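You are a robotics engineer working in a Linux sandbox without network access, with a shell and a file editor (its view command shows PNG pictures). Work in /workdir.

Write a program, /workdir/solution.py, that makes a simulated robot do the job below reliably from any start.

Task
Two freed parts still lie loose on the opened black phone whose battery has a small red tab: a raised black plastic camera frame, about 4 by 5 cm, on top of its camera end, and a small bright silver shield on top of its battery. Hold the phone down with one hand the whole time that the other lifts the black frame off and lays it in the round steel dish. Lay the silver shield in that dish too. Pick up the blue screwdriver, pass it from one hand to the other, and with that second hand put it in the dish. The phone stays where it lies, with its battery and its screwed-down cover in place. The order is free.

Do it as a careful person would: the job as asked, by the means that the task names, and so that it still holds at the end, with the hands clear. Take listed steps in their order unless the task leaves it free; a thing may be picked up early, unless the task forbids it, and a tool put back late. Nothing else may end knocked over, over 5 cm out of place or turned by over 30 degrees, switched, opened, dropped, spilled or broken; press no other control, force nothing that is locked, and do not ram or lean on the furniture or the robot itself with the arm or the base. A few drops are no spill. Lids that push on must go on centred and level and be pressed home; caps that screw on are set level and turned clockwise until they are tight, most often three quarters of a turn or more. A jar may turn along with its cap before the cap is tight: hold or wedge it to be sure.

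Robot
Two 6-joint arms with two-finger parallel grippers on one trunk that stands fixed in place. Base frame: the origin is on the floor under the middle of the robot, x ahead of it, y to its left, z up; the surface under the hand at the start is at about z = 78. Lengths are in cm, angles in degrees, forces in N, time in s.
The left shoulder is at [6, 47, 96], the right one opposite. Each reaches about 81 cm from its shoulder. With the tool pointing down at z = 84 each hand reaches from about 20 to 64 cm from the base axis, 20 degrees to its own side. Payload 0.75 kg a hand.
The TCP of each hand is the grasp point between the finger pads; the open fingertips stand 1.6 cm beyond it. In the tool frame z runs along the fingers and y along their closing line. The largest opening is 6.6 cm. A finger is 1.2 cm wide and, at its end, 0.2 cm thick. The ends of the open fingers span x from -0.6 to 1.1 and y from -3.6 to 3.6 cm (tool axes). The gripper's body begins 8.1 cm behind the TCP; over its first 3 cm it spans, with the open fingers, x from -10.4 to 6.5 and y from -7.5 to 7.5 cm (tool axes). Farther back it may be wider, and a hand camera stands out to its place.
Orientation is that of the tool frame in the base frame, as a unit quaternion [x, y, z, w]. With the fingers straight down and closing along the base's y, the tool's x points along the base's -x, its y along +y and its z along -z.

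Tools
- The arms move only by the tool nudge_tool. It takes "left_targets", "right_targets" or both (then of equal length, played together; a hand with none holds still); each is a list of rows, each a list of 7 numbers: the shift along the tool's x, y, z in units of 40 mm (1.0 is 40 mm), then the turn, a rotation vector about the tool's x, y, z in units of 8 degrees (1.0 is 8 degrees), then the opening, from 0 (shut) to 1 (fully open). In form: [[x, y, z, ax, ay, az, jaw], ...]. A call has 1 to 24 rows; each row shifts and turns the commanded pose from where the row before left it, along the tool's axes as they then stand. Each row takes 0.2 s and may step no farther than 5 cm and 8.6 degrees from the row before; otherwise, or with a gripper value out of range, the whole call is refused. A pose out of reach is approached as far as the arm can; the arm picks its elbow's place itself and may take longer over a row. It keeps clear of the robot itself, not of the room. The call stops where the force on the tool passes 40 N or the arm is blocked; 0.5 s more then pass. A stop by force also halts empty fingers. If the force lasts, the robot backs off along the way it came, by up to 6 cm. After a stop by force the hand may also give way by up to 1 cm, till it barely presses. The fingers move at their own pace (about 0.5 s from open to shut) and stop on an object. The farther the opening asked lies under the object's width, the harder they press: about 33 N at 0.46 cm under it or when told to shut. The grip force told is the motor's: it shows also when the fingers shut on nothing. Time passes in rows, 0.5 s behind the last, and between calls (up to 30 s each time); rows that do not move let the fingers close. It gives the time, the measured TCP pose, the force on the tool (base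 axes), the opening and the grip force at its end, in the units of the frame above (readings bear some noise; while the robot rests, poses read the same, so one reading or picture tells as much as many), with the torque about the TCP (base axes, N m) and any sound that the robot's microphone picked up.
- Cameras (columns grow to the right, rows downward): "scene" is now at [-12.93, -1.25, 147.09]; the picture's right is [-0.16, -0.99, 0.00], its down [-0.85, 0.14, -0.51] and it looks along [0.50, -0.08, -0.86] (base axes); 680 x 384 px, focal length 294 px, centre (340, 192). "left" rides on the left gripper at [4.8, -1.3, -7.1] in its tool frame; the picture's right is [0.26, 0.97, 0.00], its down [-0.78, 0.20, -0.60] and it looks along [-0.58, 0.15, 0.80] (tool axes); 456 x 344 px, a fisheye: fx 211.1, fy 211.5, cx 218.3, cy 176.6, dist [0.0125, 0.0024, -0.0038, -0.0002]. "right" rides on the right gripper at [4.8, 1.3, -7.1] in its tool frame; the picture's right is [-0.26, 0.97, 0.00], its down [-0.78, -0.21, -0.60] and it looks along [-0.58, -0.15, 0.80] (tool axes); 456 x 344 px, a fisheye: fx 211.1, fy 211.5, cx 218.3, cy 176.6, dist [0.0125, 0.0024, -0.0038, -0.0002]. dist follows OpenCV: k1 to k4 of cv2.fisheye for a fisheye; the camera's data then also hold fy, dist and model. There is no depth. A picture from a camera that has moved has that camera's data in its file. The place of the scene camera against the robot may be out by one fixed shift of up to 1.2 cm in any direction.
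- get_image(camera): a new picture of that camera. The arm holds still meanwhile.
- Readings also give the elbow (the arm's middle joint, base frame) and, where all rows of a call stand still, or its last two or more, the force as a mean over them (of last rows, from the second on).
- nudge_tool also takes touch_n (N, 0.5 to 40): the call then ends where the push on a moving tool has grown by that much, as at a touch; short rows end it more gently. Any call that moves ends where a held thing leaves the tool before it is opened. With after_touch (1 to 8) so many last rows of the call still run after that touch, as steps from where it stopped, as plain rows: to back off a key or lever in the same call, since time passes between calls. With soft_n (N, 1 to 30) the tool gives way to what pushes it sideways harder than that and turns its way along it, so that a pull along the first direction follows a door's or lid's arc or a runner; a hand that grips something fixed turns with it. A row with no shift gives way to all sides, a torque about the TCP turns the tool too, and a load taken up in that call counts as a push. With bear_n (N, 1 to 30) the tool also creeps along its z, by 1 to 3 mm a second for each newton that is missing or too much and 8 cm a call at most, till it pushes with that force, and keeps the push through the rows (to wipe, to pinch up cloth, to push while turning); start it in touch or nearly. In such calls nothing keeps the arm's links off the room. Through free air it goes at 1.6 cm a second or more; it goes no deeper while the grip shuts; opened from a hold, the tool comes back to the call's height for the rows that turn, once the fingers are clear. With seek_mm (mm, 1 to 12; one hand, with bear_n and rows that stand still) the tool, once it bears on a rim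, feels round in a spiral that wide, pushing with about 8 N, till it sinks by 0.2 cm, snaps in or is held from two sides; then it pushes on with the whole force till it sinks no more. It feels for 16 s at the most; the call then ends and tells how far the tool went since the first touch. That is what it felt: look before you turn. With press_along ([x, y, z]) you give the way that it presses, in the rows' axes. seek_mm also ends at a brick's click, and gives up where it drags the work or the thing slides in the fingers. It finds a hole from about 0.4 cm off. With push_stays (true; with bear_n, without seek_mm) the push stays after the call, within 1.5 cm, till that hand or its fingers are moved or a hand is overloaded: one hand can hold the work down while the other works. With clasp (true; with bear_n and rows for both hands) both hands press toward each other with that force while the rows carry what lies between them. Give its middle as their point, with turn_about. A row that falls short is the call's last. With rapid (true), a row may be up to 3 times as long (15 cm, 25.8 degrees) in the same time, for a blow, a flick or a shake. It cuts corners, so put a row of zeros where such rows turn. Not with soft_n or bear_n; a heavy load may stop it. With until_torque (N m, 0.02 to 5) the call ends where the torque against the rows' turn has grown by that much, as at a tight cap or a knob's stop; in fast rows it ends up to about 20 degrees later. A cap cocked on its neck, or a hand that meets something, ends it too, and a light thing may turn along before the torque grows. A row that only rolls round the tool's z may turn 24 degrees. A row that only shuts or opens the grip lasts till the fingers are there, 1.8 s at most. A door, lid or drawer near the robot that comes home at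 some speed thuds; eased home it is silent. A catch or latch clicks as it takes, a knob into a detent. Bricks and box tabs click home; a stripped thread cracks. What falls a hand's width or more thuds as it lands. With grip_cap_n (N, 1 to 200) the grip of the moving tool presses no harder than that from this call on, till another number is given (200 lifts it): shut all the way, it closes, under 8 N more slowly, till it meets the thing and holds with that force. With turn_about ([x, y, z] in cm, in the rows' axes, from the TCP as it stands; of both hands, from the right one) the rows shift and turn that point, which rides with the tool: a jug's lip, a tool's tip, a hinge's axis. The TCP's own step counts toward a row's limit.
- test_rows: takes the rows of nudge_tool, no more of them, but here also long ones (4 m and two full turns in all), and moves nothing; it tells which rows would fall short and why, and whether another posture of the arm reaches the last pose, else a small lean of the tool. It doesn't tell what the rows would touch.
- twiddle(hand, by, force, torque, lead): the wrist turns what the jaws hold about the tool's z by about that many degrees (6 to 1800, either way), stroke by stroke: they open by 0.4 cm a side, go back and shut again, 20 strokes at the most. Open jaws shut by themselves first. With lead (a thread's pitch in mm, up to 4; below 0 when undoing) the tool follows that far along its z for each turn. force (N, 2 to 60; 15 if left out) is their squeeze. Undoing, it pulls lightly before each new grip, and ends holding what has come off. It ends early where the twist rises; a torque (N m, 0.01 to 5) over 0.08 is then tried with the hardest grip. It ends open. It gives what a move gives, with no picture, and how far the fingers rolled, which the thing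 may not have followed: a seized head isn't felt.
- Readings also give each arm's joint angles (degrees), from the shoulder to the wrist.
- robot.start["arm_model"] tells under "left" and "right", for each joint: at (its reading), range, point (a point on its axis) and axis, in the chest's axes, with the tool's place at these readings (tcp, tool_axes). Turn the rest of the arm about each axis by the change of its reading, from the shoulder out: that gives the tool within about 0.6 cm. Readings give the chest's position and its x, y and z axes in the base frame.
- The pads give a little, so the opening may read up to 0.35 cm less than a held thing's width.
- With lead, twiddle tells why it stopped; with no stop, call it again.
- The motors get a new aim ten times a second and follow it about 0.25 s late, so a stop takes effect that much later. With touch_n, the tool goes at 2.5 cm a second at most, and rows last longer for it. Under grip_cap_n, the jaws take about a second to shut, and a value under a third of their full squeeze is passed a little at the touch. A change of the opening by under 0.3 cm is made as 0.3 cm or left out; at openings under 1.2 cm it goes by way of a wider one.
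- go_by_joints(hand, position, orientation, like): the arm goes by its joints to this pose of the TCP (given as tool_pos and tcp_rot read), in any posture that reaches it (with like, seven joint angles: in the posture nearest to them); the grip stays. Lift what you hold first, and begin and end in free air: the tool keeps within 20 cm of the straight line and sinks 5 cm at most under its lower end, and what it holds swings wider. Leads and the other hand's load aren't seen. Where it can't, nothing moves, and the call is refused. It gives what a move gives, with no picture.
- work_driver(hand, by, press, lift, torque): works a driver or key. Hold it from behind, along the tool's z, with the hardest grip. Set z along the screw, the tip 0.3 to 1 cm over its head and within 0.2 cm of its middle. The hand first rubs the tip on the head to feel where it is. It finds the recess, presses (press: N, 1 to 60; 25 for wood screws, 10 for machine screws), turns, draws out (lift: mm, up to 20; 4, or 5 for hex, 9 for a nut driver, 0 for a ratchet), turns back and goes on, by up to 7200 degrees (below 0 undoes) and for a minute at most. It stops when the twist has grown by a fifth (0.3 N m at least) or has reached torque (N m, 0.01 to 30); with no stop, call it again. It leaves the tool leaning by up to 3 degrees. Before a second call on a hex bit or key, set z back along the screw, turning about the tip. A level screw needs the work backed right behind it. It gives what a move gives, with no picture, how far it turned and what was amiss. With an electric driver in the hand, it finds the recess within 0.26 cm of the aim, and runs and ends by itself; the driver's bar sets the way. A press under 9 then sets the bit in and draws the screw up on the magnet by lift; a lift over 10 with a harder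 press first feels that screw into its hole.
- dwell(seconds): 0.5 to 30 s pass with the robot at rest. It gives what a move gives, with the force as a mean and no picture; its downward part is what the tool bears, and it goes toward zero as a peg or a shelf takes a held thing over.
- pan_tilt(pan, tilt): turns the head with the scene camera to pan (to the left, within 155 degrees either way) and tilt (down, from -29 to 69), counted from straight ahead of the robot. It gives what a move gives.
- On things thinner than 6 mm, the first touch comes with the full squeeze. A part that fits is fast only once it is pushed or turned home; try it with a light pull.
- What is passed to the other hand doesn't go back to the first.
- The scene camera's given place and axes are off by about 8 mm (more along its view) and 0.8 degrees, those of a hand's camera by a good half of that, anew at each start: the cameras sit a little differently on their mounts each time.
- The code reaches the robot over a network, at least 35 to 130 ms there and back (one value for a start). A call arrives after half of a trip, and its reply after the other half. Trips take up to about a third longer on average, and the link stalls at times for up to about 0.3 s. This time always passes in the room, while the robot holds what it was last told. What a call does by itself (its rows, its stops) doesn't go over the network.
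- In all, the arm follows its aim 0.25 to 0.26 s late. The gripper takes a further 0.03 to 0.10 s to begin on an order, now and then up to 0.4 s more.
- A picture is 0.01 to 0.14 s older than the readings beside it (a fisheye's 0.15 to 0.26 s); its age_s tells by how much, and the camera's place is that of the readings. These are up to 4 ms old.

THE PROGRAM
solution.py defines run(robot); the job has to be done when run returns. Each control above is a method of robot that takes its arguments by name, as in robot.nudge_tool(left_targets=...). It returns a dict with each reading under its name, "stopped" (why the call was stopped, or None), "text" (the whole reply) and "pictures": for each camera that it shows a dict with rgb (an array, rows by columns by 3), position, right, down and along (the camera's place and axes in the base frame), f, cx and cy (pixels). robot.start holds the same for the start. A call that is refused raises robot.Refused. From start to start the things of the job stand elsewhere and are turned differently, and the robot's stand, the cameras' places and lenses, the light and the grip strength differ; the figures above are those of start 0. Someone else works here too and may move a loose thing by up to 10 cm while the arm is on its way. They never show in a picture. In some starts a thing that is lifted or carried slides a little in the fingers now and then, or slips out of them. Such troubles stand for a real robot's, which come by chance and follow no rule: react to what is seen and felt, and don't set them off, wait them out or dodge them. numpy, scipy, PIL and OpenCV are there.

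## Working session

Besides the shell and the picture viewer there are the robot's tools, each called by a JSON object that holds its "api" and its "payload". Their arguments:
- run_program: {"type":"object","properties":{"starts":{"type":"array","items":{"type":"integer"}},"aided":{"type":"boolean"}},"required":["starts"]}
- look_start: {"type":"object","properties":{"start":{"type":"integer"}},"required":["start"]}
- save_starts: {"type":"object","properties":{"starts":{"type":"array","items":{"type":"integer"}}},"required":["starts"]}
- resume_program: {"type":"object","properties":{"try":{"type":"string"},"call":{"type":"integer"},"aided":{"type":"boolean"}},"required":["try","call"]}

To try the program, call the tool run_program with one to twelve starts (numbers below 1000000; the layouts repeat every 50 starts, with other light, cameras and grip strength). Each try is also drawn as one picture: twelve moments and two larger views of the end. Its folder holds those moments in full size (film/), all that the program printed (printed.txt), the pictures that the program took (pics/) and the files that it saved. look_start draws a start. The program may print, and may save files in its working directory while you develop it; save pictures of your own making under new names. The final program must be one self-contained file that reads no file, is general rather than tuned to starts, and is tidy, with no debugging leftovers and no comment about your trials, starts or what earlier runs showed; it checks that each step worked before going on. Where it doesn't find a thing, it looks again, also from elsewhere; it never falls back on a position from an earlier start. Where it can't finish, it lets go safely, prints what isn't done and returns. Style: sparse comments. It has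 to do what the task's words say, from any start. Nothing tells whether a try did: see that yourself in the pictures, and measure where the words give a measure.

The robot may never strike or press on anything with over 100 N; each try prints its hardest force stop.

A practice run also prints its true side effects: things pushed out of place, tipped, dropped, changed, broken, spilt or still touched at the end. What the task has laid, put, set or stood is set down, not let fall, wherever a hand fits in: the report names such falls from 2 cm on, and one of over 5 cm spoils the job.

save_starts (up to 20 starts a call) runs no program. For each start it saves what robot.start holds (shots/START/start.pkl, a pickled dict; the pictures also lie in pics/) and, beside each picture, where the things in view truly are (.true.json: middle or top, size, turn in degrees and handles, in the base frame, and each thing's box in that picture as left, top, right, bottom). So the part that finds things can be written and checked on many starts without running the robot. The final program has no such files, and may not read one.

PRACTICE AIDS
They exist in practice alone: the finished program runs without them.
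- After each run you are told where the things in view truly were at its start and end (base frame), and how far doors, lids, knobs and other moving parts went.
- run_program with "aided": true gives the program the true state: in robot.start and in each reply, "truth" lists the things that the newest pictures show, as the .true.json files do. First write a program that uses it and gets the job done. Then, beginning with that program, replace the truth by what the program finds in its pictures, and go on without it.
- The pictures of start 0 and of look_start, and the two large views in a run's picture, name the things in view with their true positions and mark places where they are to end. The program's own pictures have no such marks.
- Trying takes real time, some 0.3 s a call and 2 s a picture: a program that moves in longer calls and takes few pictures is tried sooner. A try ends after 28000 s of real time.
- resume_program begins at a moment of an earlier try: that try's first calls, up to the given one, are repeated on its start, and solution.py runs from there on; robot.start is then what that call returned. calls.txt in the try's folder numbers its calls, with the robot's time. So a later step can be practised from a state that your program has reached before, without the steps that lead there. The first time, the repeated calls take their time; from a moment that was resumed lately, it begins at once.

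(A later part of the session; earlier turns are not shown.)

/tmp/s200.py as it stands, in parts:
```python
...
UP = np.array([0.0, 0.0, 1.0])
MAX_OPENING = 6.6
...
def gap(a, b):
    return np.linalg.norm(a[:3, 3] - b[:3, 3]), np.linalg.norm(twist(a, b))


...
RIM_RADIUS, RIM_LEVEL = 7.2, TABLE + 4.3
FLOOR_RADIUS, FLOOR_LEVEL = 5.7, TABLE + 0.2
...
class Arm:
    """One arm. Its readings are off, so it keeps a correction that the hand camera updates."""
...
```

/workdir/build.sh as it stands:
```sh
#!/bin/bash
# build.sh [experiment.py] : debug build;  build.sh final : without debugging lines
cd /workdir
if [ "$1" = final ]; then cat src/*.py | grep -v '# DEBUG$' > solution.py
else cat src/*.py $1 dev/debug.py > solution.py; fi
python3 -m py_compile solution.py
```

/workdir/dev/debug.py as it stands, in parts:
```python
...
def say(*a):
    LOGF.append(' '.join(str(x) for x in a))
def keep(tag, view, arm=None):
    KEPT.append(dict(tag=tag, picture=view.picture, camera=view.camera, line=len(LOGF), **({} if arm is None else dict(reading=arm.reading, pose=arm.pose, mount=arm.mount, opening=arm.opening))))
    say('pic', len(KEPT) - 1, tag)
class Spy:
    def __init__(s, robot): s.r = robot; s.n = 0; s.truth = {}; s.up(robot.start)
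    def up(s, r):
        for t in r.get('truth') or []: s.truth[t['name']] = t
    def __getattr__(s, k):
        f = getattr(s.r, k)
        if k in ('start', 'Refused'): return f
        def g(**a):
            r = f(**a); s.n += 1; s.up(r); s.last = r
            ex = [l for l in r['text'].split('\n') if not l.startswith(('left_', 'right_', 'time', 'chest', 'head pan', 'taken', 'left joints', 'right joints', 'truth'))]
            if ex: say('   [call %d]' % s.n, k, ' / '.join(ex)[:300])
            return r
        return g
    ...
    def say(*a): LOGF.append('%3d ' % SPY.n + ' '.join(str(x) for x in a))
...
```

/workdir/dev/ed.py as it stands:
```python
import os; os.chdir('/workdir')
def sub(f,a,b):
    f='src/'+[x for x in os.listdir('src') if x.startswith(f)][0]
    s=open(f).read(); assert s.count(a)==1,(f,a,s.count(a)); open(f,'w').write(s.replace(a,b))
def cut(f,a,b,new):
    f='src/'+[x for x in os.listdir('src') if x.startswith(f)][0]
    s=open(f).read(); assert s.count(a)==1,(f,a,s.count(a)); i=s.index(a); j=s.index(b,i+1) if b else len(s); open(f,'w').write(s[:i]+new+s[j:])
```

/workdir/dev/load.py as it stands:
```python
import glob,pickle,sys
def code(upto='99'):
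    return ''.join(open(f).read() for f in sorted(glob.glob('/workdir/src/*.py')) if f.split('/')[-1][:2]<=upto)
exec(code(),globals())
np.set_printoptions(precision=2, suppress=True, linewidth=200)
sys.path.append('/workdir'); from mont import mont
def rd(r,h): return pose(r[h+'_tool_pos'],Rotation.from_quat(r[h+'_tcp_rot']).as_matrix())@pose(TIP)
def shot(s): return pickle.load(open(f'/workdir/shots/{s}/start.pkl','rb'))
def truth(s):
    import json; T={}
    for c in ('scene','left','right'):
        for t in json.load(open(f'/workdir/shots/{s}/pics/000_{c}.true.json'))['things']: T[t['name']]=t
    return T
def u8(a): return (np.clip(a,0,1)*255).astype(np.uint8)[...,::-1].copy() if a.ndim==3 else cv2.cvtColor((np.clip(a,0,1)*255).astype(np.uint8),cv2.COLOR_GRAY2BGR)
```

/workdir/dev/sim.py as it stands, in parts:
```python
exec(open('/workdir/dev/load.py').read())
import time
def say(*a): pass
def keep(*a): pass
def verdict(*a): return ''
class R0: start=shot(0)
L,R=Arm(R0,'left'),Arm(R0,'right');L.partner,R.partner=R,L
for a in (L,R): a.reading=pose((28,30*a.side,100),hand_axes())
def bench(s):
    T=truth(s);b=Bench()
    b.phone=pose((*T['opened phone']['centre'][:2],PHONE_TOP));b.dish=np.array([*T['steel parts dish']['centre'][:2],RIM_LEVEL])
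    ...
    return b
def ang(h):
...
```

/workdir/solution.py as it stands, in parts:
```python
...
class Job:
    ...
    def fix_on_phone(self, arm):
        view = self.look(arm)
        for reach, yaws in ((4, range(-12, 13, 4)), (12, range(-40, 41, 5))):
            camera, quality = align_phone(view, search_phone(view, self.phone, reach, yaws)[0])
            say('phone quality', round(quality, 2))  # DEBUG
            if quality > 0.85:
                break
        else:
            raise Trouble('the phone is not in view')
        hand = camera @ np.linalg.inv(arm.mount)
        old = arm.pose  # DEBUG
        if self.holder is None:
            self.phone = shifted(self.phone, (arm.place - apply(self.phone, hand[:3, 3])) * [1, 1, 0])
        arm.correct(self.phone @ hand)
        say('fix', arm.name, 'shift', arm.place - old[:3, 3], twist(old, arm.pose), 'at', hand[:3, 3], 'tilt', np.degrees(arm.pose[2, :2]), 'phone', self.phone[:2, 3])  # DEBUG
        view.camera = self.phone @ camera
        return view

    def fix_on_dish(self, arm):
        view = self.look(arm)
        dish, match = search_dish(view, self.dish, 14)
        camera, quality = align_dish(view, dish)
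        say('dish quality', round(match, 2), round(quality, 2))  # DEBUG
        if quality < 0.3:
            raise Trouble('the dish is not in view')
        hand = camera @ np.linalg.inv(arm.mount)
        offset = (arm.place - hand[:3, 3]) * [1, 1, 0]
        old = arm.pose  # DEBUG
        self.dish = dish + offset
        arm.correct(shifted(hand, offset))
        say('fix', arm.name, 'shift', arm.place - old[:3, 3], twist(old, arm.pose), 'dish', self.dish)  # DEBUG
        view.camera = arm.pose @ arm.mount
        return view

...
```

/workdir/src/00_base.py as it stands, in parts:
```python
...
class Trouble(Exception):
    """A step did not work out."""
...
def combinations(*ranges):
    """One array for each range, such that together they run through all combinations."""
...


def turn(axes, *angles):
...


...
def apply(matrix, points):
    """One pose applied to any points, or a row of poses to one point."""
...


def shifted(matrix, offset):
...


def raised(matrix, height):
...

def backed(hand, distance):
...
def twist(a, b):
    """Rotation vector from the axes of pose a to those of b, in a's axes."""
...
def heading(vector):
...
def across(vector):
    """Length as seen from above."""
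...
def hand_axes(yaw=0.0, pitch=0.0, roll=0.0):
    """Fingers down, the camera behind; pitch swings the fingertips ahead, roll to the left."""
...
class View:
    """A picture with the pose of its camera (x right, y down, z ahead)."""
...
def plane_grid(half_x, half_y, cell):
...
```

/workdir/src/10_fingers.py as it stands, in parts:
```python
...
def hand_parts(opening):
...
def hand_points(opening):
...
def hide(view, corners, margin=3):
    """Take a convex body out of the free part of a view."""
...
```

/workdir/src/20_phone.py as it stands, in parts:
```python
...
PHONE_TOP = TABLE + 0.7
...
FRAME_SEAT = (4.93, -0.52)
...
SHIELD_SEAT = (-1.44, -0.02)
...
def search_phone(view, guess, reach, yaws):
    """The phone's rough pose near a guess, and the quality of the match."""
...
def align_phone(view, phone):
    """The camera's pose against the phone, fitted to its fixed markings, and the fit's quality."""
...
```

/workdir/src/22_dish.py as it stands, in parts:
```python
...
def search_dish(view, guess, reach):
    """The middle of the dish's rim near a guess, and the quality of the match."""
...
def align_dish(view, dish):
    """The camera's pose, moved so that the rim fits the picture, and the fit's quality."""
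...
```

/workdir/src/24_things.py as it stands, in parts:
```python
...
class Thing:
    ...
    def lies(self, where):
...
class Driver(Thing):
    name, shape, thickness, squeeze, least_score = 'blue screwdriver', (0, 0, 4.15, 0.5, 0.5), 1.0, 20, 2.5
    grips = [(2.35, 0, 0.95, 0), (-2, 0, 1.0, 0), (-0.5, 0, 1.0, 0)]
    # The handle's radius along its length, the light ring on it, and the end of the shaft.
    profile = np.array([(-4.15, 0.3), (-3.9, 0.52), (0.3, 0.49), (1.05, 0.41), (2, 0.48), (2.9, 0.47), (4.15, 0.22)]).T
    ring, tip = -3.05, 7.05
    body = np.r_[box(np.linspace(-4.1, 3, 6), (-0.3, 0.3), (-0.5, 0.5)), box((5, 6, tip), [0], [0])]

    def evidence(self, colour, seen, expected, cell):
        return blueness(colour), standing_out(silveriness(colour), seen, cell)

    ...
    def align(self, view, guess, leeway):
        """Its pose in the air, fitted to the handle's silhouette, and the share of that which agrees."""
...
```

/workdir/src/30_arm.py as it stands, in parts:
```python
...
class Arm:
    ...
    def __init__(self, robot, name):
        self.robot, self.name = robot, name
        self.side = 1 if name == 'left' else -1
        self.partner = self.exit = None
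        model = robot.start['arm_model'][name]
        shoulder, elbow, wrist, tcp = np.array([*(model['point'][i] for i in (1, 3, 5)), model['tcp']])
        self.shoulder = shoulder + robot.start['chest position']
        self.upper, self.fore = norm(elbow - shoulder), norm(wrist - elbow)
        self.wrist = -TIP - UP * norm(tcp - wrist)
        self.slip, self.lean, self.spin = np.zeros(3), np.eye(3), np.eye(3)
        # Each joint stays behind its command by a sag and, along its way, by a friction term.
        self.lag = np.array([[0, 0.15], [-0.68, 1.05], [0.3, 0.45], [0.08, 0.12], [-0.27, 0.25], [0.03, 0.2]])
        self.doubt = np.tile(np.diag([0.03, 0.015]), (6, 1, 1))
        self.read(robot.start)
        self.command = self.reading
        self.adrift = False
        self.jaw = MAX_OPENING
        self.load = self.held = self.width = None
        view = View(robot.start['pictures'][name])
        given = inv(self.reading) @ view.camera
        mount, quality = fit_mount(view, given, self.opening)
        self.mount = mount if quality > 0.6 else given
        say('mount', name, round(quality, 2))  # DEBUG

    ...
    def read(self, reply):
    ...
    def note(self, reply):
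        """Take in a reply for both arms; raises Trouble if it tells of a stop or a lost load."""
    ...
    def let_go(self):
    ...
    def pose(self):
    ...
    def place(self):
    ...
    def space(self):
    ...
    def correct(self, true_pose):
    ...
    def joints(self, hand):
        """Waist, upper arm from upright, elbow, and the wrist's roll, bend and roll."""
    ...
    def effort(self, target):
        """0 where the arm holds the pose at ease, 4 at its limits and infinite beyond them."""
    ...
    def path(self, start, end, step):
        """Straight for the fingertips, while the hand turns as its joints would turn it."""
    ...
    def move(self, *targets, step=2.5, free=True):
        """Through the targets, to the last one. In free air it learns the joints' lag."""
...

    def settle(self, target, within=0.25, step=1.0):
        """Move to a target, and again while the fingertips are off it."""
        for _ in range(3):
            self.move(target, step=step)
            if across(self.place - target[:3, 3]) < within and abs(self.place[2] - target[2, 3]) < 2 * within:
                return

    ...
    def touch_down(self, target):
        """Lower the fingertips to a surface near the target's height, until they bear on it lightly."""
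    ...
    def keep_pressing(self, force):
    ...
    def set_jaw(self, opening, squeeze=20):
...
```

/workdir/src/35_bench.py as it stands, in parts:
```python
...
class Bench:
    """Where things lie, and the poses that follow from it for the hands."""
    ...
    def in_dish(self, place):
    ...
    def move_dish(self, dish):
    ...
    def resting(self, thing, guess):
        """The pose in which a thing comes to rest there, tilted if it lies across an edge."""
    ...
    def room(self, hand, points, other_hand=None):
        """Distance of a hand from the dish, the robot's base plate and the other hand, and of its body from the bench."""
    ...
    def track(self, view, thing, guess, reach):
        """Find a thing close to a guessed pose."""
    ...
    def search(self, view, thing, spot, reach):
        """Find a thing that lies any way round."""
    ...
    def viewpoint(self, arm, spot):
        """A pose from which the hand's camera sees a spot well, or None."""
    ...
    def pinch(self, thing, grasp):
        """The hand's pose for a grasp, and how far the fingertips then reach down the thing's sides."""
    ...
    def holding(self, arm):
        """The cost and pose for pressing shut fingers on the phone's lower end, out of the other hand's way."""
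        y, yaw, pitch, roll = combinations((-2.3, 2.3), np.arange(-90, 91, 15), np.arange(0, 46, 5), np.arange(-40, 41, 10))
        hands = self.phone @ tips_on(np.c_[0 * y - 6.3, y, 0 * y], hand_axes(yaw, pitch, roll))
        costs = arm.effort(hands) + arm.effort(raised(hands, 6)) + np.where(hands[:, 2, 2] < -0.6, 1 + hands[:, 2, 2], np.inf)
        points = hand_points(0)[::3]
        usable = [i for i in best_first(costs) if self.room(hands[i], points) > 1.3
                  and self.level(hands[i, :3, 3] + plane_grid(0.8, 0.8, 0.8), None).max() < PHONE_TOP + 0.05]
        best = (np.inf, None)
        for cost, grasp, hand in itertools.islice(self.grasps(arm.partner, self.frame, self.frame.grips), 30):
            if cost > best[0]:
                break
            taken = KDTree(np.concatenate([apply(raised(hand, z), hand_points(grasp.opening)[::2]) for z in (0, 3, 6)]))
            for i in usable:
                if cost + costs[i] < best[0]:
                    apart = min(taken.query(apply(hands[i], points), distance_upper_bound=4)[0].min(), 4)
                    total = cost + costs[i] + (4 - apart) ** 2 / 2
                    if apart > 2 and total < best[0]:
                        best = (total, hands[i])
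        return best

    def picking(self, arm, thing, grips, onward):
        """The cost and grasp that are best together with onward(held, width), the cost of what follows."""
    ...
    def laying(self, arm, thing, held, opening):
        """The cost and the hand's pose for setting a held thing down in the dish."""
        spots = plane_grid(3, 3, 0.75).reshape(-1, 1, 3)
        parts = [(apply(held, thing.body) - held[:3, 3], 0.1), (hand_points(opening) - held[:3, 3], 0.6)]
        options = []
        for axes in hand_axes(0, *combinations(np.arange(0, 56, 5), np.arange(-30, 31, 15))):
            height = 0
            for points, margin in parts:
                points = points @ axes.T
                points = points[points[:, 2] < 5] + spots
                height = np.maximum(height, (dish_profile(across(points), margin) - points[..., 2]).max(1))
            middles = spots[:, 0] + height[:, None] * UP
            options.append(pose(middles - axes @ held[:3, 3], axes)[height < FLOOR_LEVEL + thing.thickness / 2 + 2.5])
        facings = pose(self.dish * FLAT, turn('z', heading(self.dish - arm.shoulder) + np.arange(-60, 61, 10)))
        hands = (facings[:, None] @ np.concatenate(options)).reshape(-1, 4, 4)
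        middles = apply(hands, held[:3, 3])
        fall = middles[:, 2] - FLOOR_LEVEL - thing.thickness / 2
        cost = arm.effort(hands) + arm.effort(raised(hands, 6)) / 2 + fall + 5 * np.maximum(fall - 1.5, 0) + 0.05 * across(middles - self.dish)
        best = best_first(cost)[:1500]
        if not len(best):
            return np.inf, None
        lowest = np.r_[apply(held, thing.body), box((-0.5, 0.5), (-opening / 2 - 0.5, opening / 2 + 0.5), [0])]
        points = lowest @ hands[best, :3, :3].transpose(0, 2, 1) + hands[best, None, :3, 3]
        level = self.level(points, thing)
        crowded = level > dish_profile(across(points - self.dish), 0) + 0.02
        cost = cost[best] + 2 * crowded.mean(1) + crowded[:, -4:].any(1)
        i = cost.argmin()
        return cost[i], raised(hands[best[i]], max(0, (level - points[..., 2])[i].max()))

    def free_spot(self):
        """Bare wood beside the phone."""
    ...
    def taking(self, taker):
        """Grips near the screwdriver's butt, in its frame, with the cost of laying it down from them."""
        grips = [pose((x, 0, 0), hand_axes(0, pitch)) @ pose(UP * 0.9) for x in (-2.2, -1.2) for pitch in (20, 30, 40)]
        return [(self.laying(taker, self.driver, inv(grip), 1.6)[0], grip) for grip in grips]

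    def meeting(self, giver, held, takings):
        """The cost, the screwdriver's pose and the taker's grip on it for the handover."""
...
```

```bash
cd /workdir && python3 - <<'E'
exec(open('/workdir/dev/ed.py').read())
sub('35','combinations((-2.3, 2.3), np.arange(-90, 91, 15)','combinations((-2.3, 2.3), np.arange(-90, 91, 30)')
sub('35','points = hand_points(0)[::3]','points = hand_points(0)[::5]')
E
cat > dev/h4.py <<'E'
exec(open('/workdir/dev/sim.py').read())
for s in map(int,sys.argv[1:]):
  for arm in (R,L):
    b=bench(s);D=b.driver
    D.lies(b.resting(D,pose(b.dc,turn('z',b.dyaw+90))@pose((-1.45,0,0))))
    out=f'{s:2d} drv {D.guess[:2].round()} {heading(D.pose[:3,0]):.0f} dish {b.dish[0]:.0f},{b.dish[1]:3.0f} '+arm.name[0]+' %.0f %.0f'%(across(D.guess-arm.shoulder),across(b.dish-arm.partner.shoulder))
    if across(D.guess-arm.shoulder)>68: continue
    b.frame.lies(b.resting(b.frame,pose(b.dish+(-1,1,0),turn('z',-40))));b.shield.pose=None
    t=time.process_time();tk=b.taking(arm.partner);out+=f' lay {np.array([c for c,g in tk]).round(1)}'
    tot,g=b.picking(arm,D,D.grips[:1],lambda held,w:b.meeting(arm,held,tk)[0])
    if not np.isfinite(tot): print(out,'none');continue
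    h,_=b.pinch(D,g);held=inv(h)@D.pose;c,dp,grip=b.meeting(arm,held,tk)
    gv,tkp=dp@inv(held),dp@grip
    lc,lh=b.laying(arm.partner,D,inv(grip),1.6)
    ap=KDTree(apply(gv,hand_points(2.5))).query(apply(tkp,hand_points(4)))[0].min()
    out+=f' | {tot:.1f} y{g.yaw} p{g.pitch} meet {c:.1f} giver {ang(gv)} e{arm.effort(gv):.1f} taker {ang(tkp)} e{arm.partner.effort(tkp):.1f} x{grip[0,3]:.1f} ap{ap:.1f} lay {ang(lh)} e{arm.partner.effort(lh):.1f} f{(lh@inv(grip))[2,3]-78.7:.1f} t{time.process_time()-t:.1f}'
    print(out,flush=True)
E
(timeout 550 python3 dev/h4.py 0 1 2 3 4 7 8 10 11 14 17 19 > /tmp/a.txt &  timeout 550 python3 dev/h4.py 12 15 20 21 22 28 29 30 31 34 35 37 > /tmp/b.txt; wait); cat /tmp/a.txt /tmp/b.txt
```

```text
 0 drv [36. -2.] -104 dish 54,  1 r 55 66 lay [2.4 1.9 2.7 2.  2.9 2.7] | 3.1 y0 p-20 meet 2.3 giver [-30 -41  43] e0.0 taker [-11  14 -14] e0.0 x-1.8 ap3.0 lay [-44  35 -15] e0.1 f1.3 t3.4
 0 drv [36. -2.] -104 dish 54,  1 l 57 68 lay [3.1 2.6 2.9 2.8 2.8 2.6] | 5.0 y0 p15 meet 4.2 giver [ 32 -51 -57] e0.1 taker [-46  -4  26] e0.2 x-1.8 ap2.3 lay [ 55  35 -15] e0.5 f1.3 t2.1
 1 drv [ 52. -12.] 82 dish 62,  6 r 58 69 lay [5.  4.3 3.7 4.5 4.2 5.1] | 6.4 y0 p15 meet 5.3 giver [-32 -51  57] e0.0 taker [ 46   6 -26] e0.3 x-1.6 ap2.3 lay [-26  40 -15] e0.7 f1.4 t2.0
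 2 drv [ 32. -20.] -124 dish 57, -5 r 37 73 lay [ inf 12.9 10.9 12.2 10.9  9.6] | 12.9 y180 p0 meet 12.9 giver [119  34 -26] e0.3 taker [-18   1 -38] e0.0 x-1.6 ap2.1 lay [-46  45 -15] e3.6 f2.1 t2.8
 3 drv [28. -7.] 6 dish 60,  6 r 46 68 lay [4.2 3.1 3.3 3.4 3.7 4.2] | 4.0 y0 p-15 meet 3.6 giver [-30 -36  43] e0.0 taker [-11  14 -14] e0.0 x-1.8 ap2.9 lay [-27  35 -15] e0.9 f1.3 t3.5
 3 drv [28. -7.] 6 dish 60,  6 l 58 76 lay [inf inf inf inf inf inf] none
 4 drv [ 33. -13.] 79 dish 56, -2 r 44 70 lay [6.2 6.  4.5 5.8 5.3 5.8] | 5.5 y0 p0 meet 5.4 giver [-42 -39  38] e0.0 taker [  1   6 -26] e0.0 x-1.6 ap2.6 lay [-34  40 -15] e1.2 f1.6 t2.3
 4 drv [ 33. -13.] 79 dish 56, -2 l 66 68 lay [3.1 2.5 2.8 2.7 3.  2.8] | 4.3 y0 p-30 meet 2.8 giver [ 45 -51 -43] e0.0 taker [26 14 14] e0.0 x-1.8 ap3.2 lay [ 52  35 -15] e0.5 f1.5 t1.8
 7 drv [35. -2.] 51 dish 54, -0 r 53 68 lay [3.8 2.7 3.1 2.9 3.7 3.8] | 3.8 y0 p5 meet 3.6 giver [-26 -44  49] e0.0 taker [ 31  -4 -26] e0.1 x-1.8 ap2.7 lay [-34  35 -15] e0.6 f1.4 t2.4
 7 drv [35. -2.] 51 dish 54, -0 l 57 67 lay [2.7 2.2 2.6 2.4 2.6 2.4] | 3.4 y0 p-20 meet 2.6 giver [ 30 -41 -43] e0.0 taker [11 14 14] e0.0 x-1.8 ap3.0 lay [ 54  35 -15] e0.3 f1.5 t4.1
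 8 drv [ 42. -13.] 35 dish 57,  9 r 50 64 lay [1.4 1.7 2.4 1.6 1.6 1.8] | 2.5 y0 p0 meet 2.5 giver [-14 -46  69] e0.1 taker [ 38   3 -29] e0.2 x-1.9 ap2.7 lay [-37  30 -15] e0.0 f1.2 t3.1
10 drv [ 29. -22.] 148 dish 59, -6 r 34 75 lay [inf inf inf inf inf inf] none
11 drv [ 36. -10.] 5 dish 58, -7 r 47 75 lay [ inf  inf 14.7  inf  inf  inf] | 15.7 y0 p0 meet 15.7 giver [-42 -39  38] e0.0 taker [  1   6 -26] e0.1 x-1.6 ap2.6 lay [-46  40   0] e3.0 f2.5 t2.9
11 drv [ 36. -10.] 5 dish 58, -7 l 65 65 lay [1.6 1.7 2.2 1.7 2.1 2. ] none
14 drv [41. -8.] 169 dish 56, -6 r 52 73 lay [ inf 12.2  9.8 11.5 10.2  9. ] | 11.0 y0 p0 meet 10.8 giver [-42 -39  38] e0.0 taker [  1   6 -26] e0.0 x-1.6 ap2.6 lay [-47  45 -15] e2.8 f2.1 t3.2
14 drv [41. -8.] 169 dish 56, -6 l 65 65 lay [1.5 1.7 2.2 1.7 2.  1.9] | 3.5 y0 p-30 meet 1.7 giver [ 30 -30 -45] e0.0 taker [30 20 15] e0.0 x-1.9 ap3.0 lay [ 49  30 -15] e0.1 f1.2 t3.7
17 drv [28. -4.] -164 dish 57,  4 r 49 67 lay [2.7 2.1 2.7 2.1 3.2 2.9] | 3.3 y0 p0 meet 3.0 giver [-26 -49  49] e0.0 taker [ 31  -4 -26] e0.1 x-1.8 ap2.8 lay [-40  35 -15] e0.2 f1.4 t3.5
17 drv [28. -4.] -164 dish 57,  4 l 55 73 lay [ inf 10.9  8.6 10.8  9.4  8. ] | 9.9 y0 p-15 meet 9.3 giver [ 42 -54 -38] e0.0 taker [ 7  9 13] e0.0 x-1.6 ap2.8 lay [45 35  0] e2.1 f2.0 t1.9
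19 drv [ 34. -20.] -81 dish 55, -7 r 39 73 lay [ inf 12.3  9.8 11.6 10.3  9. ] | 11.1 y0 p0 meet 10.9 giver [-42 -39  38] e0.0 taker [  1   6 -26] e0.1 x-1.6 ap2.6 lay [-48  45 -15] e2.9 f2.1 t1.6
12 drv [ 44. -15.] -102 dish 59, -6 r 49 75 lay [ inf  inf 14.1  inf  inf 14.5] | 15.4 y0 p0 meet 15.1 giver [-42 -39  38] e0.0 taker [  1   6 -26] e0.1 x-1.6 ap2.6 lay [-45  40   0] e2.6 f2.5 t3.0
15 drv [ 24. -13.] -22 dish 57, -4 r 39 72 lay [10.1  8.5  6.9  8.4  8.1  7.3] | 8.0 y0 p0 meet 7.9 giver [-42 -39  38] e0.0 taker [  1   6 -26] e0.0 x-1.6 ap2.6 lay [-45  40 -15] e2.9 f1.6 t3.2
15 drv [ 24. -13.] -22 dish 57, -4 l 63 67 lay [2.5 2.  2.4 2.  2.5 2.3] none
20 drv [30.  0.] 0 dish 59, 10 r 53 65 lay [1.6 1.7 2.4 1.7 1.9 2.1] | 2.8 y0 p0 meet 2.6 giver [-26 -49  49] e0.0 taker [ 31  -4 -26] e0.1 x-1.8 ap2.8 lay [-45  35 -15] e0.0 f1.4 t3.3
20 drv [30.  0.] 0 dish 59, 10 l 52 78 lay [inf inf inf inf inf inf] none
21 drv [38. -3.] 158 dish 55, -7 r 54 73 lay [ inf 12.5 10.2 11.8 10.4  9.2] | 11.2 y0 p0 meet 11.0 giver [-26 -49  49] e0.0 taker [ 31   6 -26] e0.2 x-0.6 ap1.9 lay [-47  40   0] e1.9 f1.9 t3.6
21 drv [38. -3.] 158 dish 55, -7 l 60 64 lay [1.4 1.7 2.2 1.6 1.7 1.7] | 2.4 y0 p-20 meet 1.7 giver [  0 -20 -60] e0.0 taker [ 0 20 15] e0.1 x-1.9 ap3.2 lay [ 39  30 -15] e0.0 f1.2 t2.0
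22 drv [ 27. -10.] -160 dish 58,  1 r 43 70 lay [5.3 4.7 3.8 4.8 4.5 5.3] | 5.1 y0 p0 meet 4.8 giver [-26 -49  49] e0.0 taker [ 23   9 -13] e0.1 x-1.6 ap2.6 lay [-31  40 -15] e0.8 f1.6 t1.8
22 drv [ 27. -10.] -160 dish 58,  1 l 61 71 lay [7.2 5.8 5.1 6.9 6.1 5.8] none
28 drv [ 28. -20.] 80 dish 58, -0 r 35 70 lay [6.4 6.1 4.6 6.1 5.5 5.9] | 5.7 y0 p0 meet 5.6 giver [-42 -39  38] e0.0 taker [  1   6 -26] e0.1 x-1.6 ap2.6 lay [-32  40 -15] e1.3 f1.6 t3.1
29 drv [24.  1.] 97 dish 61,  9 r 52 67 lay [2.6 2.  2.6 2.1 3.  2.8] | 3.0 y0 p0 meet 2.9 giver [-26 -49  49] e0.0 taker [ 31  -4 -26] e0.1 x-1.8 ap2.8 lay [-35  35 -15] e0.2 f1.4 t2.8
29 drv [24.  1.] 97 dish 61,  9 l 49 79 lay [inf inf inf inf inf inf] none
30 drv [40. -9.] 43 dish 65,  8 r 51 71 lay [7.3 6.7 5.1 6.8 6.1 6.3] | 6.0 y0 p0 meet 6.0 giver [-41 -49  49] e0.0 taker [ 16   6 -26] e0.1 x-1.6 ap2.7 lay [-23  40 -15] e1.5 f1.4 t2.5
30 drv [40. -9.] 43 dish 65,  8 l 66 81 lay [inf inf inf inf inf inf] none
31 drv [ 43. -21.] 92 dish 58, -6 r 46 74 lay [ inf 14.4 12.8  inf 12.6 11.3] | 13.2 y0 p0 meet 13.2 giver [-26 -49  49] e0.0 taker [ 31   6 -26] e0.2 x-0.6 ap1.9 lay [-46  40   0] e3.2 f1.9 t3.3
34 drv [ 27. -10.] -87 dish 59, -5 r 42 74 lay [ inf 14.5 12.9  inf  inf 13.1] | 14.3 y0 p0 meet 13.9 giver [-42 -39  38] e0.0 taker [  1   6 -26] e0.1 x-1.6 ap2.6 lay [-44  40   0] e1.9 f2.5 t3.0
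34 drv [ 27. -10.] -87 dish 59, -5 l 61 68 lay [3.3 2.6 2.9 2.8 3.  2.9] | 6.5 y0 p20 meet 4.9 giver [101 -29 -49] e0.3 taker [33 -9 38] e0.0 x-1.8 ap1.9 lay [ 49  35 -15] e0.5 f1.3 t2.3
35 drv [ 40. -16.] 95 dish 60, -3 r 46 74 lay [ inf 14.1 12.6 13.7 12.3 11. ] | 13.0 y0 p0 meet 12.9 giver [-42 -39  38] e0.0 taker [ 12   1 -38] e0.1 x-0.6 ap1.9 lay [-43  40   0] e3.0 f1.9 t3.7
37 drv [31. -8.] -102 dish 65,  9 r 46 70 lay [5.6 5.1 4.  5.1 4.7 5.6] | 5.9 y180 p0 meet 5.9 giver [127  17 -29] e0.1 taker [-30  19 -43] e0.0 x-1.6 ap2.1 lay [-33  40 -15] e0.9 f1.6 t2.1
37 drv [31. -8.] -102 dish 65,  9 l 61 81 lay [inf inf inf inf inf inf] none
```

```bash
cd /workdir && cat > dev/h5.py <<'E'
exec(open('/workdir/dev/sim.py').read())
for s in (10,12,2,15,30,4,3,8):
    b=bench(s);D=b.driver
    b.frame.lies(b.resting(b.frame,pose(b.dish+(-1,-1,0),turn('z',40))));b.shield.pose=None
    print(s,across(b.dish-L.shoulder).round(1))
    for x in (-3.4,-2.7,-2):
        out=f'  x{x}'
        for beta in (25,35,45,55,65):
            grip=pose((x, 0, 0), hand_axes(0, beta)) @ pose(UP * 0.9)
            lc,lh=b.laying(L,D,inv(grip),1.6)
            out+=f' | b{beta} '+('-' if lh is None else f'{lc:.1f} {ang(lh)} e{L.effort(lh):.1f} f{(lh@inv(grip))[2,3]-78.7:.1f}')
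        print(out)
E
timeout 550 python3 dev/h5.py; python3 -c "
import pickle;s=pickle.load(open('/workdir/shots/0/start.pkl','rb'));print(s['arm_model']['left']['range'])"
```

```text
10 75.0
  x-3.4 | b25 - | b35 - | b45 13.4 [-45  45   0] e2.9 f2.4 | b55 12.0 [-45  50   0] e1.6 f2.5 | b65 10.4 [-35  50   0] e2.2 f2.2
  x-2.7 | b25 - | b35 - | b45 - | b55 - | b65 11.6 [-45  40   0] e2.0 f2.5
  x-2 | b25 - | b35 - | b45 - | b55 11.8 [-45  45   0] e1.8 f2.4 | b65 10.0 [-45  45   0] e1.2 f2.4
12 74.5
  x-3.4 | b25 - | b35 - | b45 12.3 [-45  45   0] e2.2 f2.4 | b55 11.4 [-45  35   0] e2.3 f2.3 | b65 9.6 [-35  50   0] e1.7 f2.2
  x-2.7 | b25 - | b35 - | b45 13.6 [-45  45   0] e3.3 f2.3 | b55 12.4 [-55  35  15] e2.8 f2.5 | b65 10.2 [-35  50   0] e2.6 f2.1
  x-2 | b25 - | b35 - | b45 12.8 [-45  40   0] e2.9 f2.3 | b55 10.8 [-45  40   0] e2.0 f2.4 | b65 9.4 [-45  45   0] e0.9 f2.4
2 73.2
  x-3.4 | b25 - | b35 11.2 [-46  40   0] e2.2 f2.2 | b45 10.3 [-46  45   0] e1.0 f2.4 | b55 8.8 [-46  45   0] e2.5 f1.7 | b65 8.1 [-36  50   0] e1.3 f2.0
  x-2.7 | b25 - | b35 10.6 [-46  40   0] e2.2 f2.1 | b45 10.8 [-46  45   0] e1.5 f2.3 | b55 8.9 [-46  35   0] e1.5 f2.1 | b65 8.4 [-36  50   0] e1.5 f2.1
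  x-2 | b25 12.3 [-46  40   0] e2.2 f2.4 | b35 12.4 [-46  40   0] e3.2 f2.1 | b45 9.6 [-56  40   0] e1.6 f2.3 | b55 8.6 [-46  35   0] e2.2 f1.9 | b65 8.9 [-46  40   0] e0.5 f2.5
15 71.7
  x-3.4 | b25 10.8 [-55  40  15] e2.3 f2.2 | b35 9.0 [-45  40   0] e0.9 f2.2 | b45 7.2 [-45  40   0] e2.2 f1.4 | b55 6.5 [-45  45   0] e1.0 f1.7 | b65 7.2 [-25  50   0] e0.7 f2.0
  x-2.7 | b25 9.9 [-45  35   0] e2.2 f2.0 | b35 7.3 [-45  40  15] e2.2 f1.9 | b45 6.9 [-45  45   0] e1.5 f1.6 | b55 6.0 [-45  45   0] e1.6 f1.3 | b65 7.3 [-25  50   0] e0.7 f2.1
  x-2 | b25 8.7 [-55  35   0] e1.6 f2.1 | b35 6.8 [-55  35   0] e1.6 f1.9 | b45 6.1 [-45  30   0] e2.2 f1.5 | b55 6.1 [-55  45  15] e1.4 f1.7 | b65 7.5 [-35  50  15] e1.1 f2.0
30 70.7
  x-3.4 | b25 8.0 [-43  35  15] e2.6 f1.8 | b35 6.4 [-43  35  15] e1.9 f1.8 | b45 5.6 [-33  40   0] e1.3 f1.4 | b55 6.0 [-23  45   0] e0.9 f1.7 | b65 6.8 [-13  50   0] e0.7 f1.9
  x-2.7 | b25 6.5 [-43  35  15] e2.9 f1.5 | b35 5.8 [-33  40  15] e1.2 f1.9 | b45 5.7 [-43  40  15] e1.1 f1.7 | b55 5.0 [-33  45   0] e1.0 f1.3 | b65 7.4 [-3 50  0] e0.6 f2.1
  x-2 | b25 7.5 [-33  30   0] e1.9 f1.7 | b35 5.7 [-43  40  15] e1.6 f1.5 | b45 4.5 [-33  30   0] e1.3 f1.5 | b55 5.1 [-33  45  15] e0.8 f1.7 | b65 6.8 [-23  50  15] e0.6 f2.0
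4 70.2
  x-3.4 | b25 6.9 [-54  35  15] e1.9 f1.8 | b35 5.6 [-54  35  15] e1.4 f1.8 | b45 4.8 [-54  35  15] e1.3 f1.4 | b55 5.7 [-44  40   0] e0.6 f2.0 | b65 6.9 [-64  50   0] e0.5 f1.9
  x-2.7 | b25 5.3 [-54  35  15] e2.1 f1.5 | b35 5.2 [-44  40  15] e0.9 f1.9 | b45 5.2 [-54  40  15] e0.8 f1.7 | b55 4.6 [-34  45   0] e0.8 f1.3 | b65 6.9 [-14  50   0] e0.4 f2.1
  x-2 | b25 5.8 [-54  30   0] e1.6 f1.7 | b35 5.0 [-54  40  15] e1.2 f1.5 | b45 3.8 [-44  30   0] e0.9 f1.5 | b55 5.1 [-44  45  15] e1.0 f1.7 | b65 6.8 [-34  50  15] e0.7 f2.0
3 68.4
  x-3.4 | b25 3.9 [-47  30  15] e1.1 f1.6 | b35 3.8 [-47  30  15] e1.0 f0.9 | b45 3.2 [-47  35  15] e0.3 f1.4 | b55 5.1 [-47  40   0] e0.2 f2.0 | b65 6.2 [-7 50  0] e0.2 f1.9
  x-2.7 | b25 2.9 [-47  35  15] e0.6 f1.5 | b35 3.0 [-47  35  15] e0.5 f1.2 | b45 3.5 [-47  35  15] e0.5 f1.3 | b55 4.0 [-17  45   0] e0.4 f1.3 | b65 6.7 [-7 50  0] e0.2 f2.1
  x-2 | b25 3.3 [-47  35  15] e1.0 f1.5 | b35 3.5 [-37  25   0] e0.7 f1.4 | b45 2.6 [-37  30   0] e0.1 f1.5 | b55 4.2 [-27  45  15] e0.3 f1.7 | b65 6.2 [-17  50  15] e0.2 f2.0
8 64.1
  x-3.4 | b25 2.1 [-47  25  15] e0.0 f1.2 | b35 2.2 [-37  30  15] e0.0 f0.9 | b45 2.8 [-27  35  15] e0.0 f1.4 | b55 4.8 [ 3 45  0] e0.1 f1.7 | b65 6.1 [ 3 50  0] e0.1 f1.9
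  x-2.7 | b25 1.2 [-47  25  30] e0.1 f1.0 | b35 2.2 [-37  30  15] e0.0 f1.0 | b45 2.6 [-27  35  15] e0.0 f1.3 | b55 3.5 [ 3 45  0] e0.1 f1.3 | b65 6.2 [ 3 50  0] e0.1 f1.9
  x-2 | b25 1.7 [-27  35  15] e0.0 f1.5 | b35 1.8 [-57  20  15] e0.0 f1.4 | b45 2.3 [-57  30   0] e0.0 f1.5 | b55 3.8 [ 3 45  0] e0.1 f1.6 | b65 6.1 [-7 50 15] e0.1 f2.0
[[-175.0, 175.0], [-104.0, 70.0], [0.0, 0.0], [2.0, 178.0], [-175.0, 175.0], [-105.0, 126.0], [-175.0, 175.0]]
```

```bash
cd /workdir && python3 - <<'E'
exec(open('/workdir/dev/ed.py').read())
sub('35','for x in (-2.2, -1.2) for pitch in (20, 30, 40)]','for x in (-3, -2) for pitch in (25, 35, 45, 55)]')
sub('35','thing.thickness / 2 + 2.5]','thing.thickness / 2 + 3.5]')
sub('35','spots = plane_grid(3, 3, 0.75).reshape(-1, 1, 3)','spots = (plane_grid(3, 2, 0.5) * [1, 1.5, 1]).reshape(-1, 1, 3)')
sub('35','(hand_points(opening) - held[:3, 3], 0.6)]','(hand_points(opening) - held[:3, 3], 0.45)]')
sub('35','''            options.append(pose(middles - axes @ held[:3, 3], axes)[height < FLOOR_LEVEL + thing.thickness / 2 + 3.5])
''','''            options.append(pose(middles - axes @ held[:3, 3], axes)[height < min(height.min() + 1.5, RIM_LEVEL - 0.3)])
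''')
sub('24','grips = [(2.35, 0, 0.95, 0), (-2, 0, 1.0, 0), (-0.5, 0, 1.0, 0)]','giving_grips, grips = [(2.35, 0, 0.95, 0)], [(-2, 0, 1.0, 0), (-1, 0, 1.0, 0), (0.3, 0, 1.0, 0)]')
E
cat > src/40_job.py <<'E'
# ---------------------------------------------------------------- the job

BENCH_MIDDLE = pose((42, 0, PHONE_TOP))
CARRY_LEVEL = RIM_LEVEL + 1.3
ATTEMPTS = 12


class Job:
    def __init__(self, robot):
        self.robot = robot
        self.arms = left, right = Arm(robot, 'left'), Arm(robot, 'right')
        left.partner, right.partner = right, left
        self.bench = Bench()
        self.holder = self.taker = None
        self.anchored = False

    # ------------------------------------------------------------ getting about

    def travel(self, arm, target):
        """Back out, then up, across and down, high enough to clear everything."""
        arm.back_out()
        points, other = arm.points(), arm.partner.space()
        for level in CARRY_LEVEL + np.array([0, 2, 5, 9, 14]):
            over = [raised(end, max(0, level - apply(end, points)[:, 2].min())) for end in (arm.pose, target)]
            if self.bench.dish is None or all(self.bench.room(step, points, other) > 0.7 for step in arm.path(*over, 2)):
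                return arm.move(*over, target)
        raise Trouble(f'no free way for the {arm.name} hand')

    def park(self, arm):
        rest = pose((28, 30 * arm.side, 100), hand_axes())
        if gap(arm.pose, rest)[0] > 5:
            self.travel(arm, rest)

    # ------------------------------------------------------------ looking

    def overviews(self):
        for arm in self.arms:
            self.park(arm)
        for pan, tilt in ((0, 50), (-12, 56), (12, 44)):
            self.robot.pan_tilt(pan=pan, tilt=tilt)
            view = View(self.robot.get_image(camera='scene')['pictures']['scene'])
            keep('scene', view)  # DEBUG
            yield view

    def survey(self):
        bench = self.bench
        for view in self.overviews():
            phone, _ = search_phone(view, BENCH_MIDDLE, 24, range(-180, 180, 6))
            phone, phone_quality = search_phone(view, phone, 1, range(-5, 6))
            dish, dish_quality = search_dish(view, BENCH_MIDDLE[:3, 3], 30)
            say('survey', phone[:3, 3], heading(phone[:3, 0]), phone_quality, dish, dish_quality)  # DEBUG
            if min(phone_quality, dish_quality) > 0.55:
                bench.phone, bench.dish = phone, dish
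                bench.frame.guess, bench.shield.guess = apply(phone, [(*FRAME_SEAT, 0), (*SHIELD_SEAT, 0)])
                return
        raise Trouble('the phone or the dish was not found')

    def survey_driver(self):
        bench = self.bench
        for view in self.overviews():
            found, score = bench.driver.match(view, bench.phone, 30, range(0, 180, 10), 0.25, functools.partial(bench.backdrop, bench.driver))
            say('survey driver', found[:3, 3], score, verdict(bench, bench.driver, found))  # DEBUG
            if score > 1:
                return found[:3, 3]
        return bench.free_spot()

    def look(self, arm):
        view = arm.look()
        for part in hand_parts(arm.partner.opening):
            hide(view, apply(arm.partner.pose, part), 5)
        return view

    def fix_on_phone(self, arm, view):
        """Correct the arm's pose by the phone's markings, or the phone's if that is not where it was."""
        bench = self.bench
        for reach, yaws in ((4, range(-12, 13, 4)), (12, range(-45, 46, 5))):
            camera, quality = align_phone(view, search_phone(view, bench.phone, reach, yaws)[0])
            say('phone quality', round(quality, 2))  # DEBUG
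            if quality > 0.8:
                break
        else:
            return False
        hand = camera @ inv(arm.mount)
        turned = heading((arm.pose @ inv(bench.phone @ hand))[:3, 0])
        if abs(turned) > 12:
            bench.phone = bench.phone @ pose(axes=turn('z', turned))
        offset = (arm.place - apply(bench.phone, hand[:3, 3])) * FLAT
        if not self.anchored or across(offset - arm.slip) > 3.5:
            bench.phone = shifted(bench.phone, offset)
            if not self.anchored and across(offset) < 4.5:
                bench.move_dish(bench.dish + offset)
            self.anchored = True
        old = arm.pose  # DEBUG
        arm.correct(bench.phone @ hand)
        say('fix', arm.name, 'shift', arm.place - old[:3, 3], twist(old, arm.pose), 'slip', arm.slip, 'at', hand[:3, 3], 'phone', bench.phone[:2, 3])  # DEBUG
        return True

    def fix_on_dish(self, arm, view):
        """Correct the arm's height and lean by the dish's rim, and the dish's place by the arm."""
        dish, match = search_dish(view, self.bench.dish, 14)
        camera, quality = align_dish(view, dish)
        hand = camera @ inv(arm.mount)
        say('dish quality', round(match, 2), round(quality, 2), 'dz', round(hand[2, 3] - arm.place[2], 2), twist(arm.pose, hand))  # DEBUG
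        if match < 0.5 or quality < 0.25 or abs(hand[2, 3] - arm.place[2]) > 1.5:
            return False
        offset = (arm.place - hand[:3, 3]) * FLAT
        self.bench.move_dish(dish + offset)
        arm.correct(shifted(hand, offset))
        say('fix', arm.name, 'slip', arm.slip, 'dish', self.bench.dish)  # DEBUG
        return True

    def observe(self, arm, landmark=None):
        """A picture, after the arm's pose is corrected by the given landmark or by any that is near."""
        view = self.look(arm)
        if landmark:
            if not landmark(arm, view):
                raise Trouble(f'the {arm.name} hand lost sight of the phone or the dish')
        else:
            if across(arm.place - self.bench.phone[:3, 3]) < 16 and not self.bench.in_dish(arm.place):
                self.fix_on_phone(arm, view)
                view.camera = arm.pose @ arm.mount
            if across(arm.place - self.bench.dish) < 11:
                self.fix_on_dish(arm, view)
        view.camera = arm.pose @ arm.mount
        return view

    def visit(self, arm, spot, landmark=None):
        hand = self.bench.viewpoint(arm, spot)
        if hand is not None:
            self.travel(arm, hand)
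            return self.observe(arm, landmark)

    def find(self, arm, thing):
        """Look where it should be, then round about."""
        bench = self.bench
        ring = thing.guess + turn('z', np.arange(0, 360, 90)) @ (9, 0, 0)
        arm.set_jaw(MAX_OPENING)
        thing.pose = None
        for spot in (thing.guess, bench.dish, bench.phone[:3, 3], *ring):
            view = self.visit(arm, spot)
            if view and bench.search(view, thing, spot, 11):
                return
        raise Trouble(f'the {thing.name} was not found')

    # ------------------------------------------------------------ holding the phone

    def hold_phone(self, arm):
        bench = self.bench
        _, hand = bench.holding(arm)
        if hand is None:
            raise Trouble('there is no room to hold the phone')
        hold = inv(bench.phone) @ hand
        say('hold', arm.name, hold[:3, 3], angles(hand), arm.joints(hand))  # DEBUG
        arm.set_jaw(MAX_OPENING)
        for height in (6, 2.5):
            self.travel(arm, raised(bench.phone @ hold, height))
            self.observe(arm, self.fix_on_phone)
        if across(arm.place - apply(bench.phone, hold[:3, 3])) > 2:
            raise Trouble('the phone has moved')
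        arm.set_jaw(0, 15)
        arm.settle(raised(bench.phone @ hold, 1.2))
        arm.exit = raised(arm.pose, 2)
        arm.touch_down(bench.phone @ hold)
        arm.keep_pressing(4)
        if gap(arm.pose, bench.phone @ hold)[0] > 0.9:
            raise Trouble('the fingertips are not on the phone')
        self.holder = arm

    def release_phone(self):
        arm, self.holder = self.holder, None
        if arm:
            self.park(arm)

    # ------------------------------------------------------------ picking up

    def pickers(self, thing):
        """The arms that may pick a thing up, the handier first."""
        def stretch(arm):
            layer = arm.partner if thing is self.bench.driver else arm
            return (0.75 * max(0, across(thing.guess - arm.shoulder) - 50) ** 2
                    + max(0, across(self.bench.dish - layer.shoulder) - 62) ** 2)

        if thing is self.bench.driver and self.taker:
            return [self.taker]
        return sorted(self.arms, key=lambda arm: np.inf if arm is self.holder else stretch(arm))

    def choose_grasp(self, arm, thing):
        bench = self.bench
        if thing is bench.driver and not self.taker:
            takings = bench.taking(arm.partner)
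            cost, grasp = bench.picking(arm, thing, thing.giving_grips, lambda held, _: bench.meeting(arm, held, takings)[0])
        else:
            cost, grasp = bench.picking(arm, thing, thing.grips, lambda held, width: bench.laying(arm, thing, held, width + 0.7)[0])
        say('grasp', arm.name, thing.name, round(cost, 1), grasp)  # DEBUG
        return grasp if np.isfinite(cost) else None

    def fetch(self, thing):
        bench = self.bench
        if thing.guess is None:
            thing.guess = self.survey_driver()
        for arm in self.pickers(thing):
            if arm is self.holder:
                self.release_phone()
            if not self.holder:
                self.park(arm.partner)
            self.find(arm, thing)
            if thing is bench.frame and not self.holder:
                self.visit(arm, bench.dish)
                self.hold_phone(arm.partner)
            grasp = self.choose_grasp(arm, thing)
            if grasp:
                self.pick(arm, thing, grasp)
                return arm
        raise Trouble(f'neither hand can take the {thing.name} where it lies')

    def pick(self, arm, thing, grasp):
        bench = self.bench

        def short_of(distance):
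            return shifted(bench.pinch(thing, grasp)[0], grasp.way_out * distance)

        def look_again(reach):
            if not bench.track(self.observe(arm), thing, thing.pose, reach):
                raise Trouble(f'the {thing.name} is no longer where it was')

        arm.jaw = grasp.opening
        self.travel(arm, short_of(6))
        look_again(2.5)
        arm.exit = short_of(6)
        arm.move(short_of(2.5), step=1.5)
        look_again(1.2)
        arm.settle(short_of(1.3))
        look_again(0.8)
        arm.settle(short_of(1.1), 0.2)
        arm.touch_down(short_of(0))
        self.look(arm)  # DEBUG
        held = inv(arm.pose) @ thing.pose
        arm.grasp(thing, pose(held[:3, 3] * [1, 0, 1], held[:3, :3]), grasp.width)
        arm.exit = shifted(arm.pose, grasp.way_out * 6)
        arm.back_out()

    # ------------------------------------------------------------ handing over

    def sight_driver(self, arm, guess, leeway):
        found, quality = self.bench.driver.align(self.look(arm), guess, leeway * np.array([1, 1, 1, 5, 5]))
        say('driver from', arm.name, 'moved', (inv(guess) @ found)[:3, 3], twist(guess, found), 'quality', round(quality, 2), 'in hand', (inv(arm.pose) @ found)[:3, 3], verdict(self.bench, self.bench.driver, found))  # DEBUG
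        if quality < 0.55:
            raise Trouble(f'the {arm.name} hand does not see the screwdriver')
        return found

    def hand_over(self, giver):
        bench, taker = self.bench, giver.partner
        _, driver, grip = bench.meeting(giver, giver.held, bench.taking(taker))
        if grip is None:
            raise Trouble('the hands cannot meet')
        say('meeting', driver[:3, 3], angles(driver @ inv(giver.held)), angles(driver @ grip), grip[:3, 3], grip[:3, 2])  # DEBUG
        self.travel(giver, driver @ inv(giver.held))
        driver = giver.pose @ giver.held
        taker.set_jaw(4)
        self.travel(taker, backed(driver @ grip, 7))
        taker.exit = taker.pose
        for distance, leeway in ((4, 1.5), (2, 0.6), (0, 0.3)):
            driver = self.sight_driver(taker, driver, leeway)
            taker.settle(backed(driver @ grip, distance))
        driver = self.sight_driver(taker, driver, 0.3)
        taker.settle(driver @ grip, 0.2)
        taker.grasp(bench.driver, inv(taker.pose) @ driver, 1.0)
        giver.load, giver.exit, taker.exit = None, backed(giver.pose, 5), None
        self.taker = taker
        giver.set_jaw(3)
        self.park(giver)
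        return taker

    # ------------------------------------------------------------ laying down

    def lay(self, arm):
        bench, thing, opening = self.bench, arm.load, arm.width + 0.7

        def plan():
            cost, hand = bench.laying(arm, thing, arm.held, opening)
            if hand is None:
                raise Trouble(f'the {arm.name} hand cannot reach into the dish')
            say('lay', round(cost, 1), angles(hand), (hand @ arm.held)[:3, 3] - bench.dish * FLAT, arm.joints(hand))  # DEBUG
            return hand

        for _ in range(3):
            dish = bench.dish
            self.travel(arm, raised(plan(), 5.5))
            self.observe(arm, self.fix_on_dish)
            if thing is bench.driver:
                arm.held = inv(arm.pose) @ self.sight_driver(arm, arm.pose @ arm.held, 0.3)
            if across(bench.dish - dish) < 2.5:
                break
        hand, dish = plan(), bench.dish
        arm.move(raised(hand, 5), raised(hand, 2.5), step=1.2)
        arm.exit = raised(hand, 6)
        self.observe(arm, self.fix_on_dish)
        if across(bench.dish - dish) > 1.5:
            raise Trouble('the dish has moved')
        hand = shifted(hand, bench.dish - dish)
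        arm.settle(raised(hand, 1.3))
        arm.move(raised(hand, -0.1), step=0.3, free=False)
        self.look(arm)  # DEBUG
        released = arm.pose @ arm.held
        arm.let_go()
        arm.set_jaw(opening)
        arm.exit = raised(arm.pose, 6)
        arm.back_out()
        view = self.observe(arm)
        if not bench.track(view, thing, released, 2) and not bench.search(view, thing, bench.dish, 5):
            self.find(arm, thing)
        if not bench.in_dish(thing.guess):
            raise Trouble(f'the {thing.name} is not in the dish')
        thing.laid = True

    # ------------------------------------------------------------ the whole

    def deliver(self, thing):
        """One go at getting a thing into the dish from wherever it is now."""
        if self.bench.phone is None:
            self.survey()
        arm = next((arm for arm in self.arms if arm.load is thing), None) or self.fetch(thing)
        if thing is self.bench.driver and not self.taker:
            arm = self.hand_over(arm)
        self.lay(arm)

    def recover(self):
        self.arms[0].note(self.robot.dwell(seconds=1))
        for arm in self.arms:
            if arm is not self.holder:
                arm.back_out()

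    def run(self):
        for thing in self.bench.things:
            for attempt in range(ATTEMPTS):
                try:
                    if attempt:
                        self.recover()
                    self.deliver(thing)
                    break
                except Trouble as trouble:
                    say('TROUBLE', trouble)  # DEBUG
                    print(f'{thing.name}: {trouble}')
            self.release_phone()
        for arm in self.arms:
            self.park(arm)
        print('done' if all(thing.laid for thing in self.bench.things) else 'not done')


def run(robot):
    Job(robot).run()
E
python3 - <<'E'
exec(open('/workdir/dev/ed.py').read())
sub('30','''    def settle(self''','''    def back_out(self):
        """Leave a tight place the way it came."""
        way, self.exit = self.exit, None
        if way is not None:
            self.move(way, step=0.8, free=False)

    def settle(self''')
s=open('dev/debug.py').read()
s=s.replace('class Spy:','''def angles(h):
    e=Rotation.from_matrix(h[:3,:3]).as_euler('ZXY',degrees=True); return np.array([e[0],(180-e[2]+180)%360-180,e[1]]).round().astype(int)
def verdict(bench, thing, guess):
    t = SPY.truth.get({'black frame': 'camera frame', 'silver shield': 'shield can'}.get(thing.name, thing.name))
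    ref = SPY.truth.get('steel parts dish' if bench.in_dish(guess[:3, 3]) else 'opened phone')
    if not t or not ref: return ''
    mine = apply(guess, (1.45 * (thing is bench.driver), 0, 0)) - FLAT * (bench.dish if bench.in_dish(guess[:3, 3]) else bench.phone[:3, 3])
    return 'ERR %s yaw %d (tilt %s)' % (mine - (t['centre'] - FLAT * ref['centre']), (heading(guess[:3, 0]) - t['yaw'] - 90 + 90) % 360 - 90, t['tilt'])
class Spy:''')
s=s.replace("KEPT.append(dict(","KEPT.append(dict(truth=dict(SPY.truth), ")
open('dev/debug.py','w').write(s)
E
./build.sh && echo ok
```

```text
ok
```

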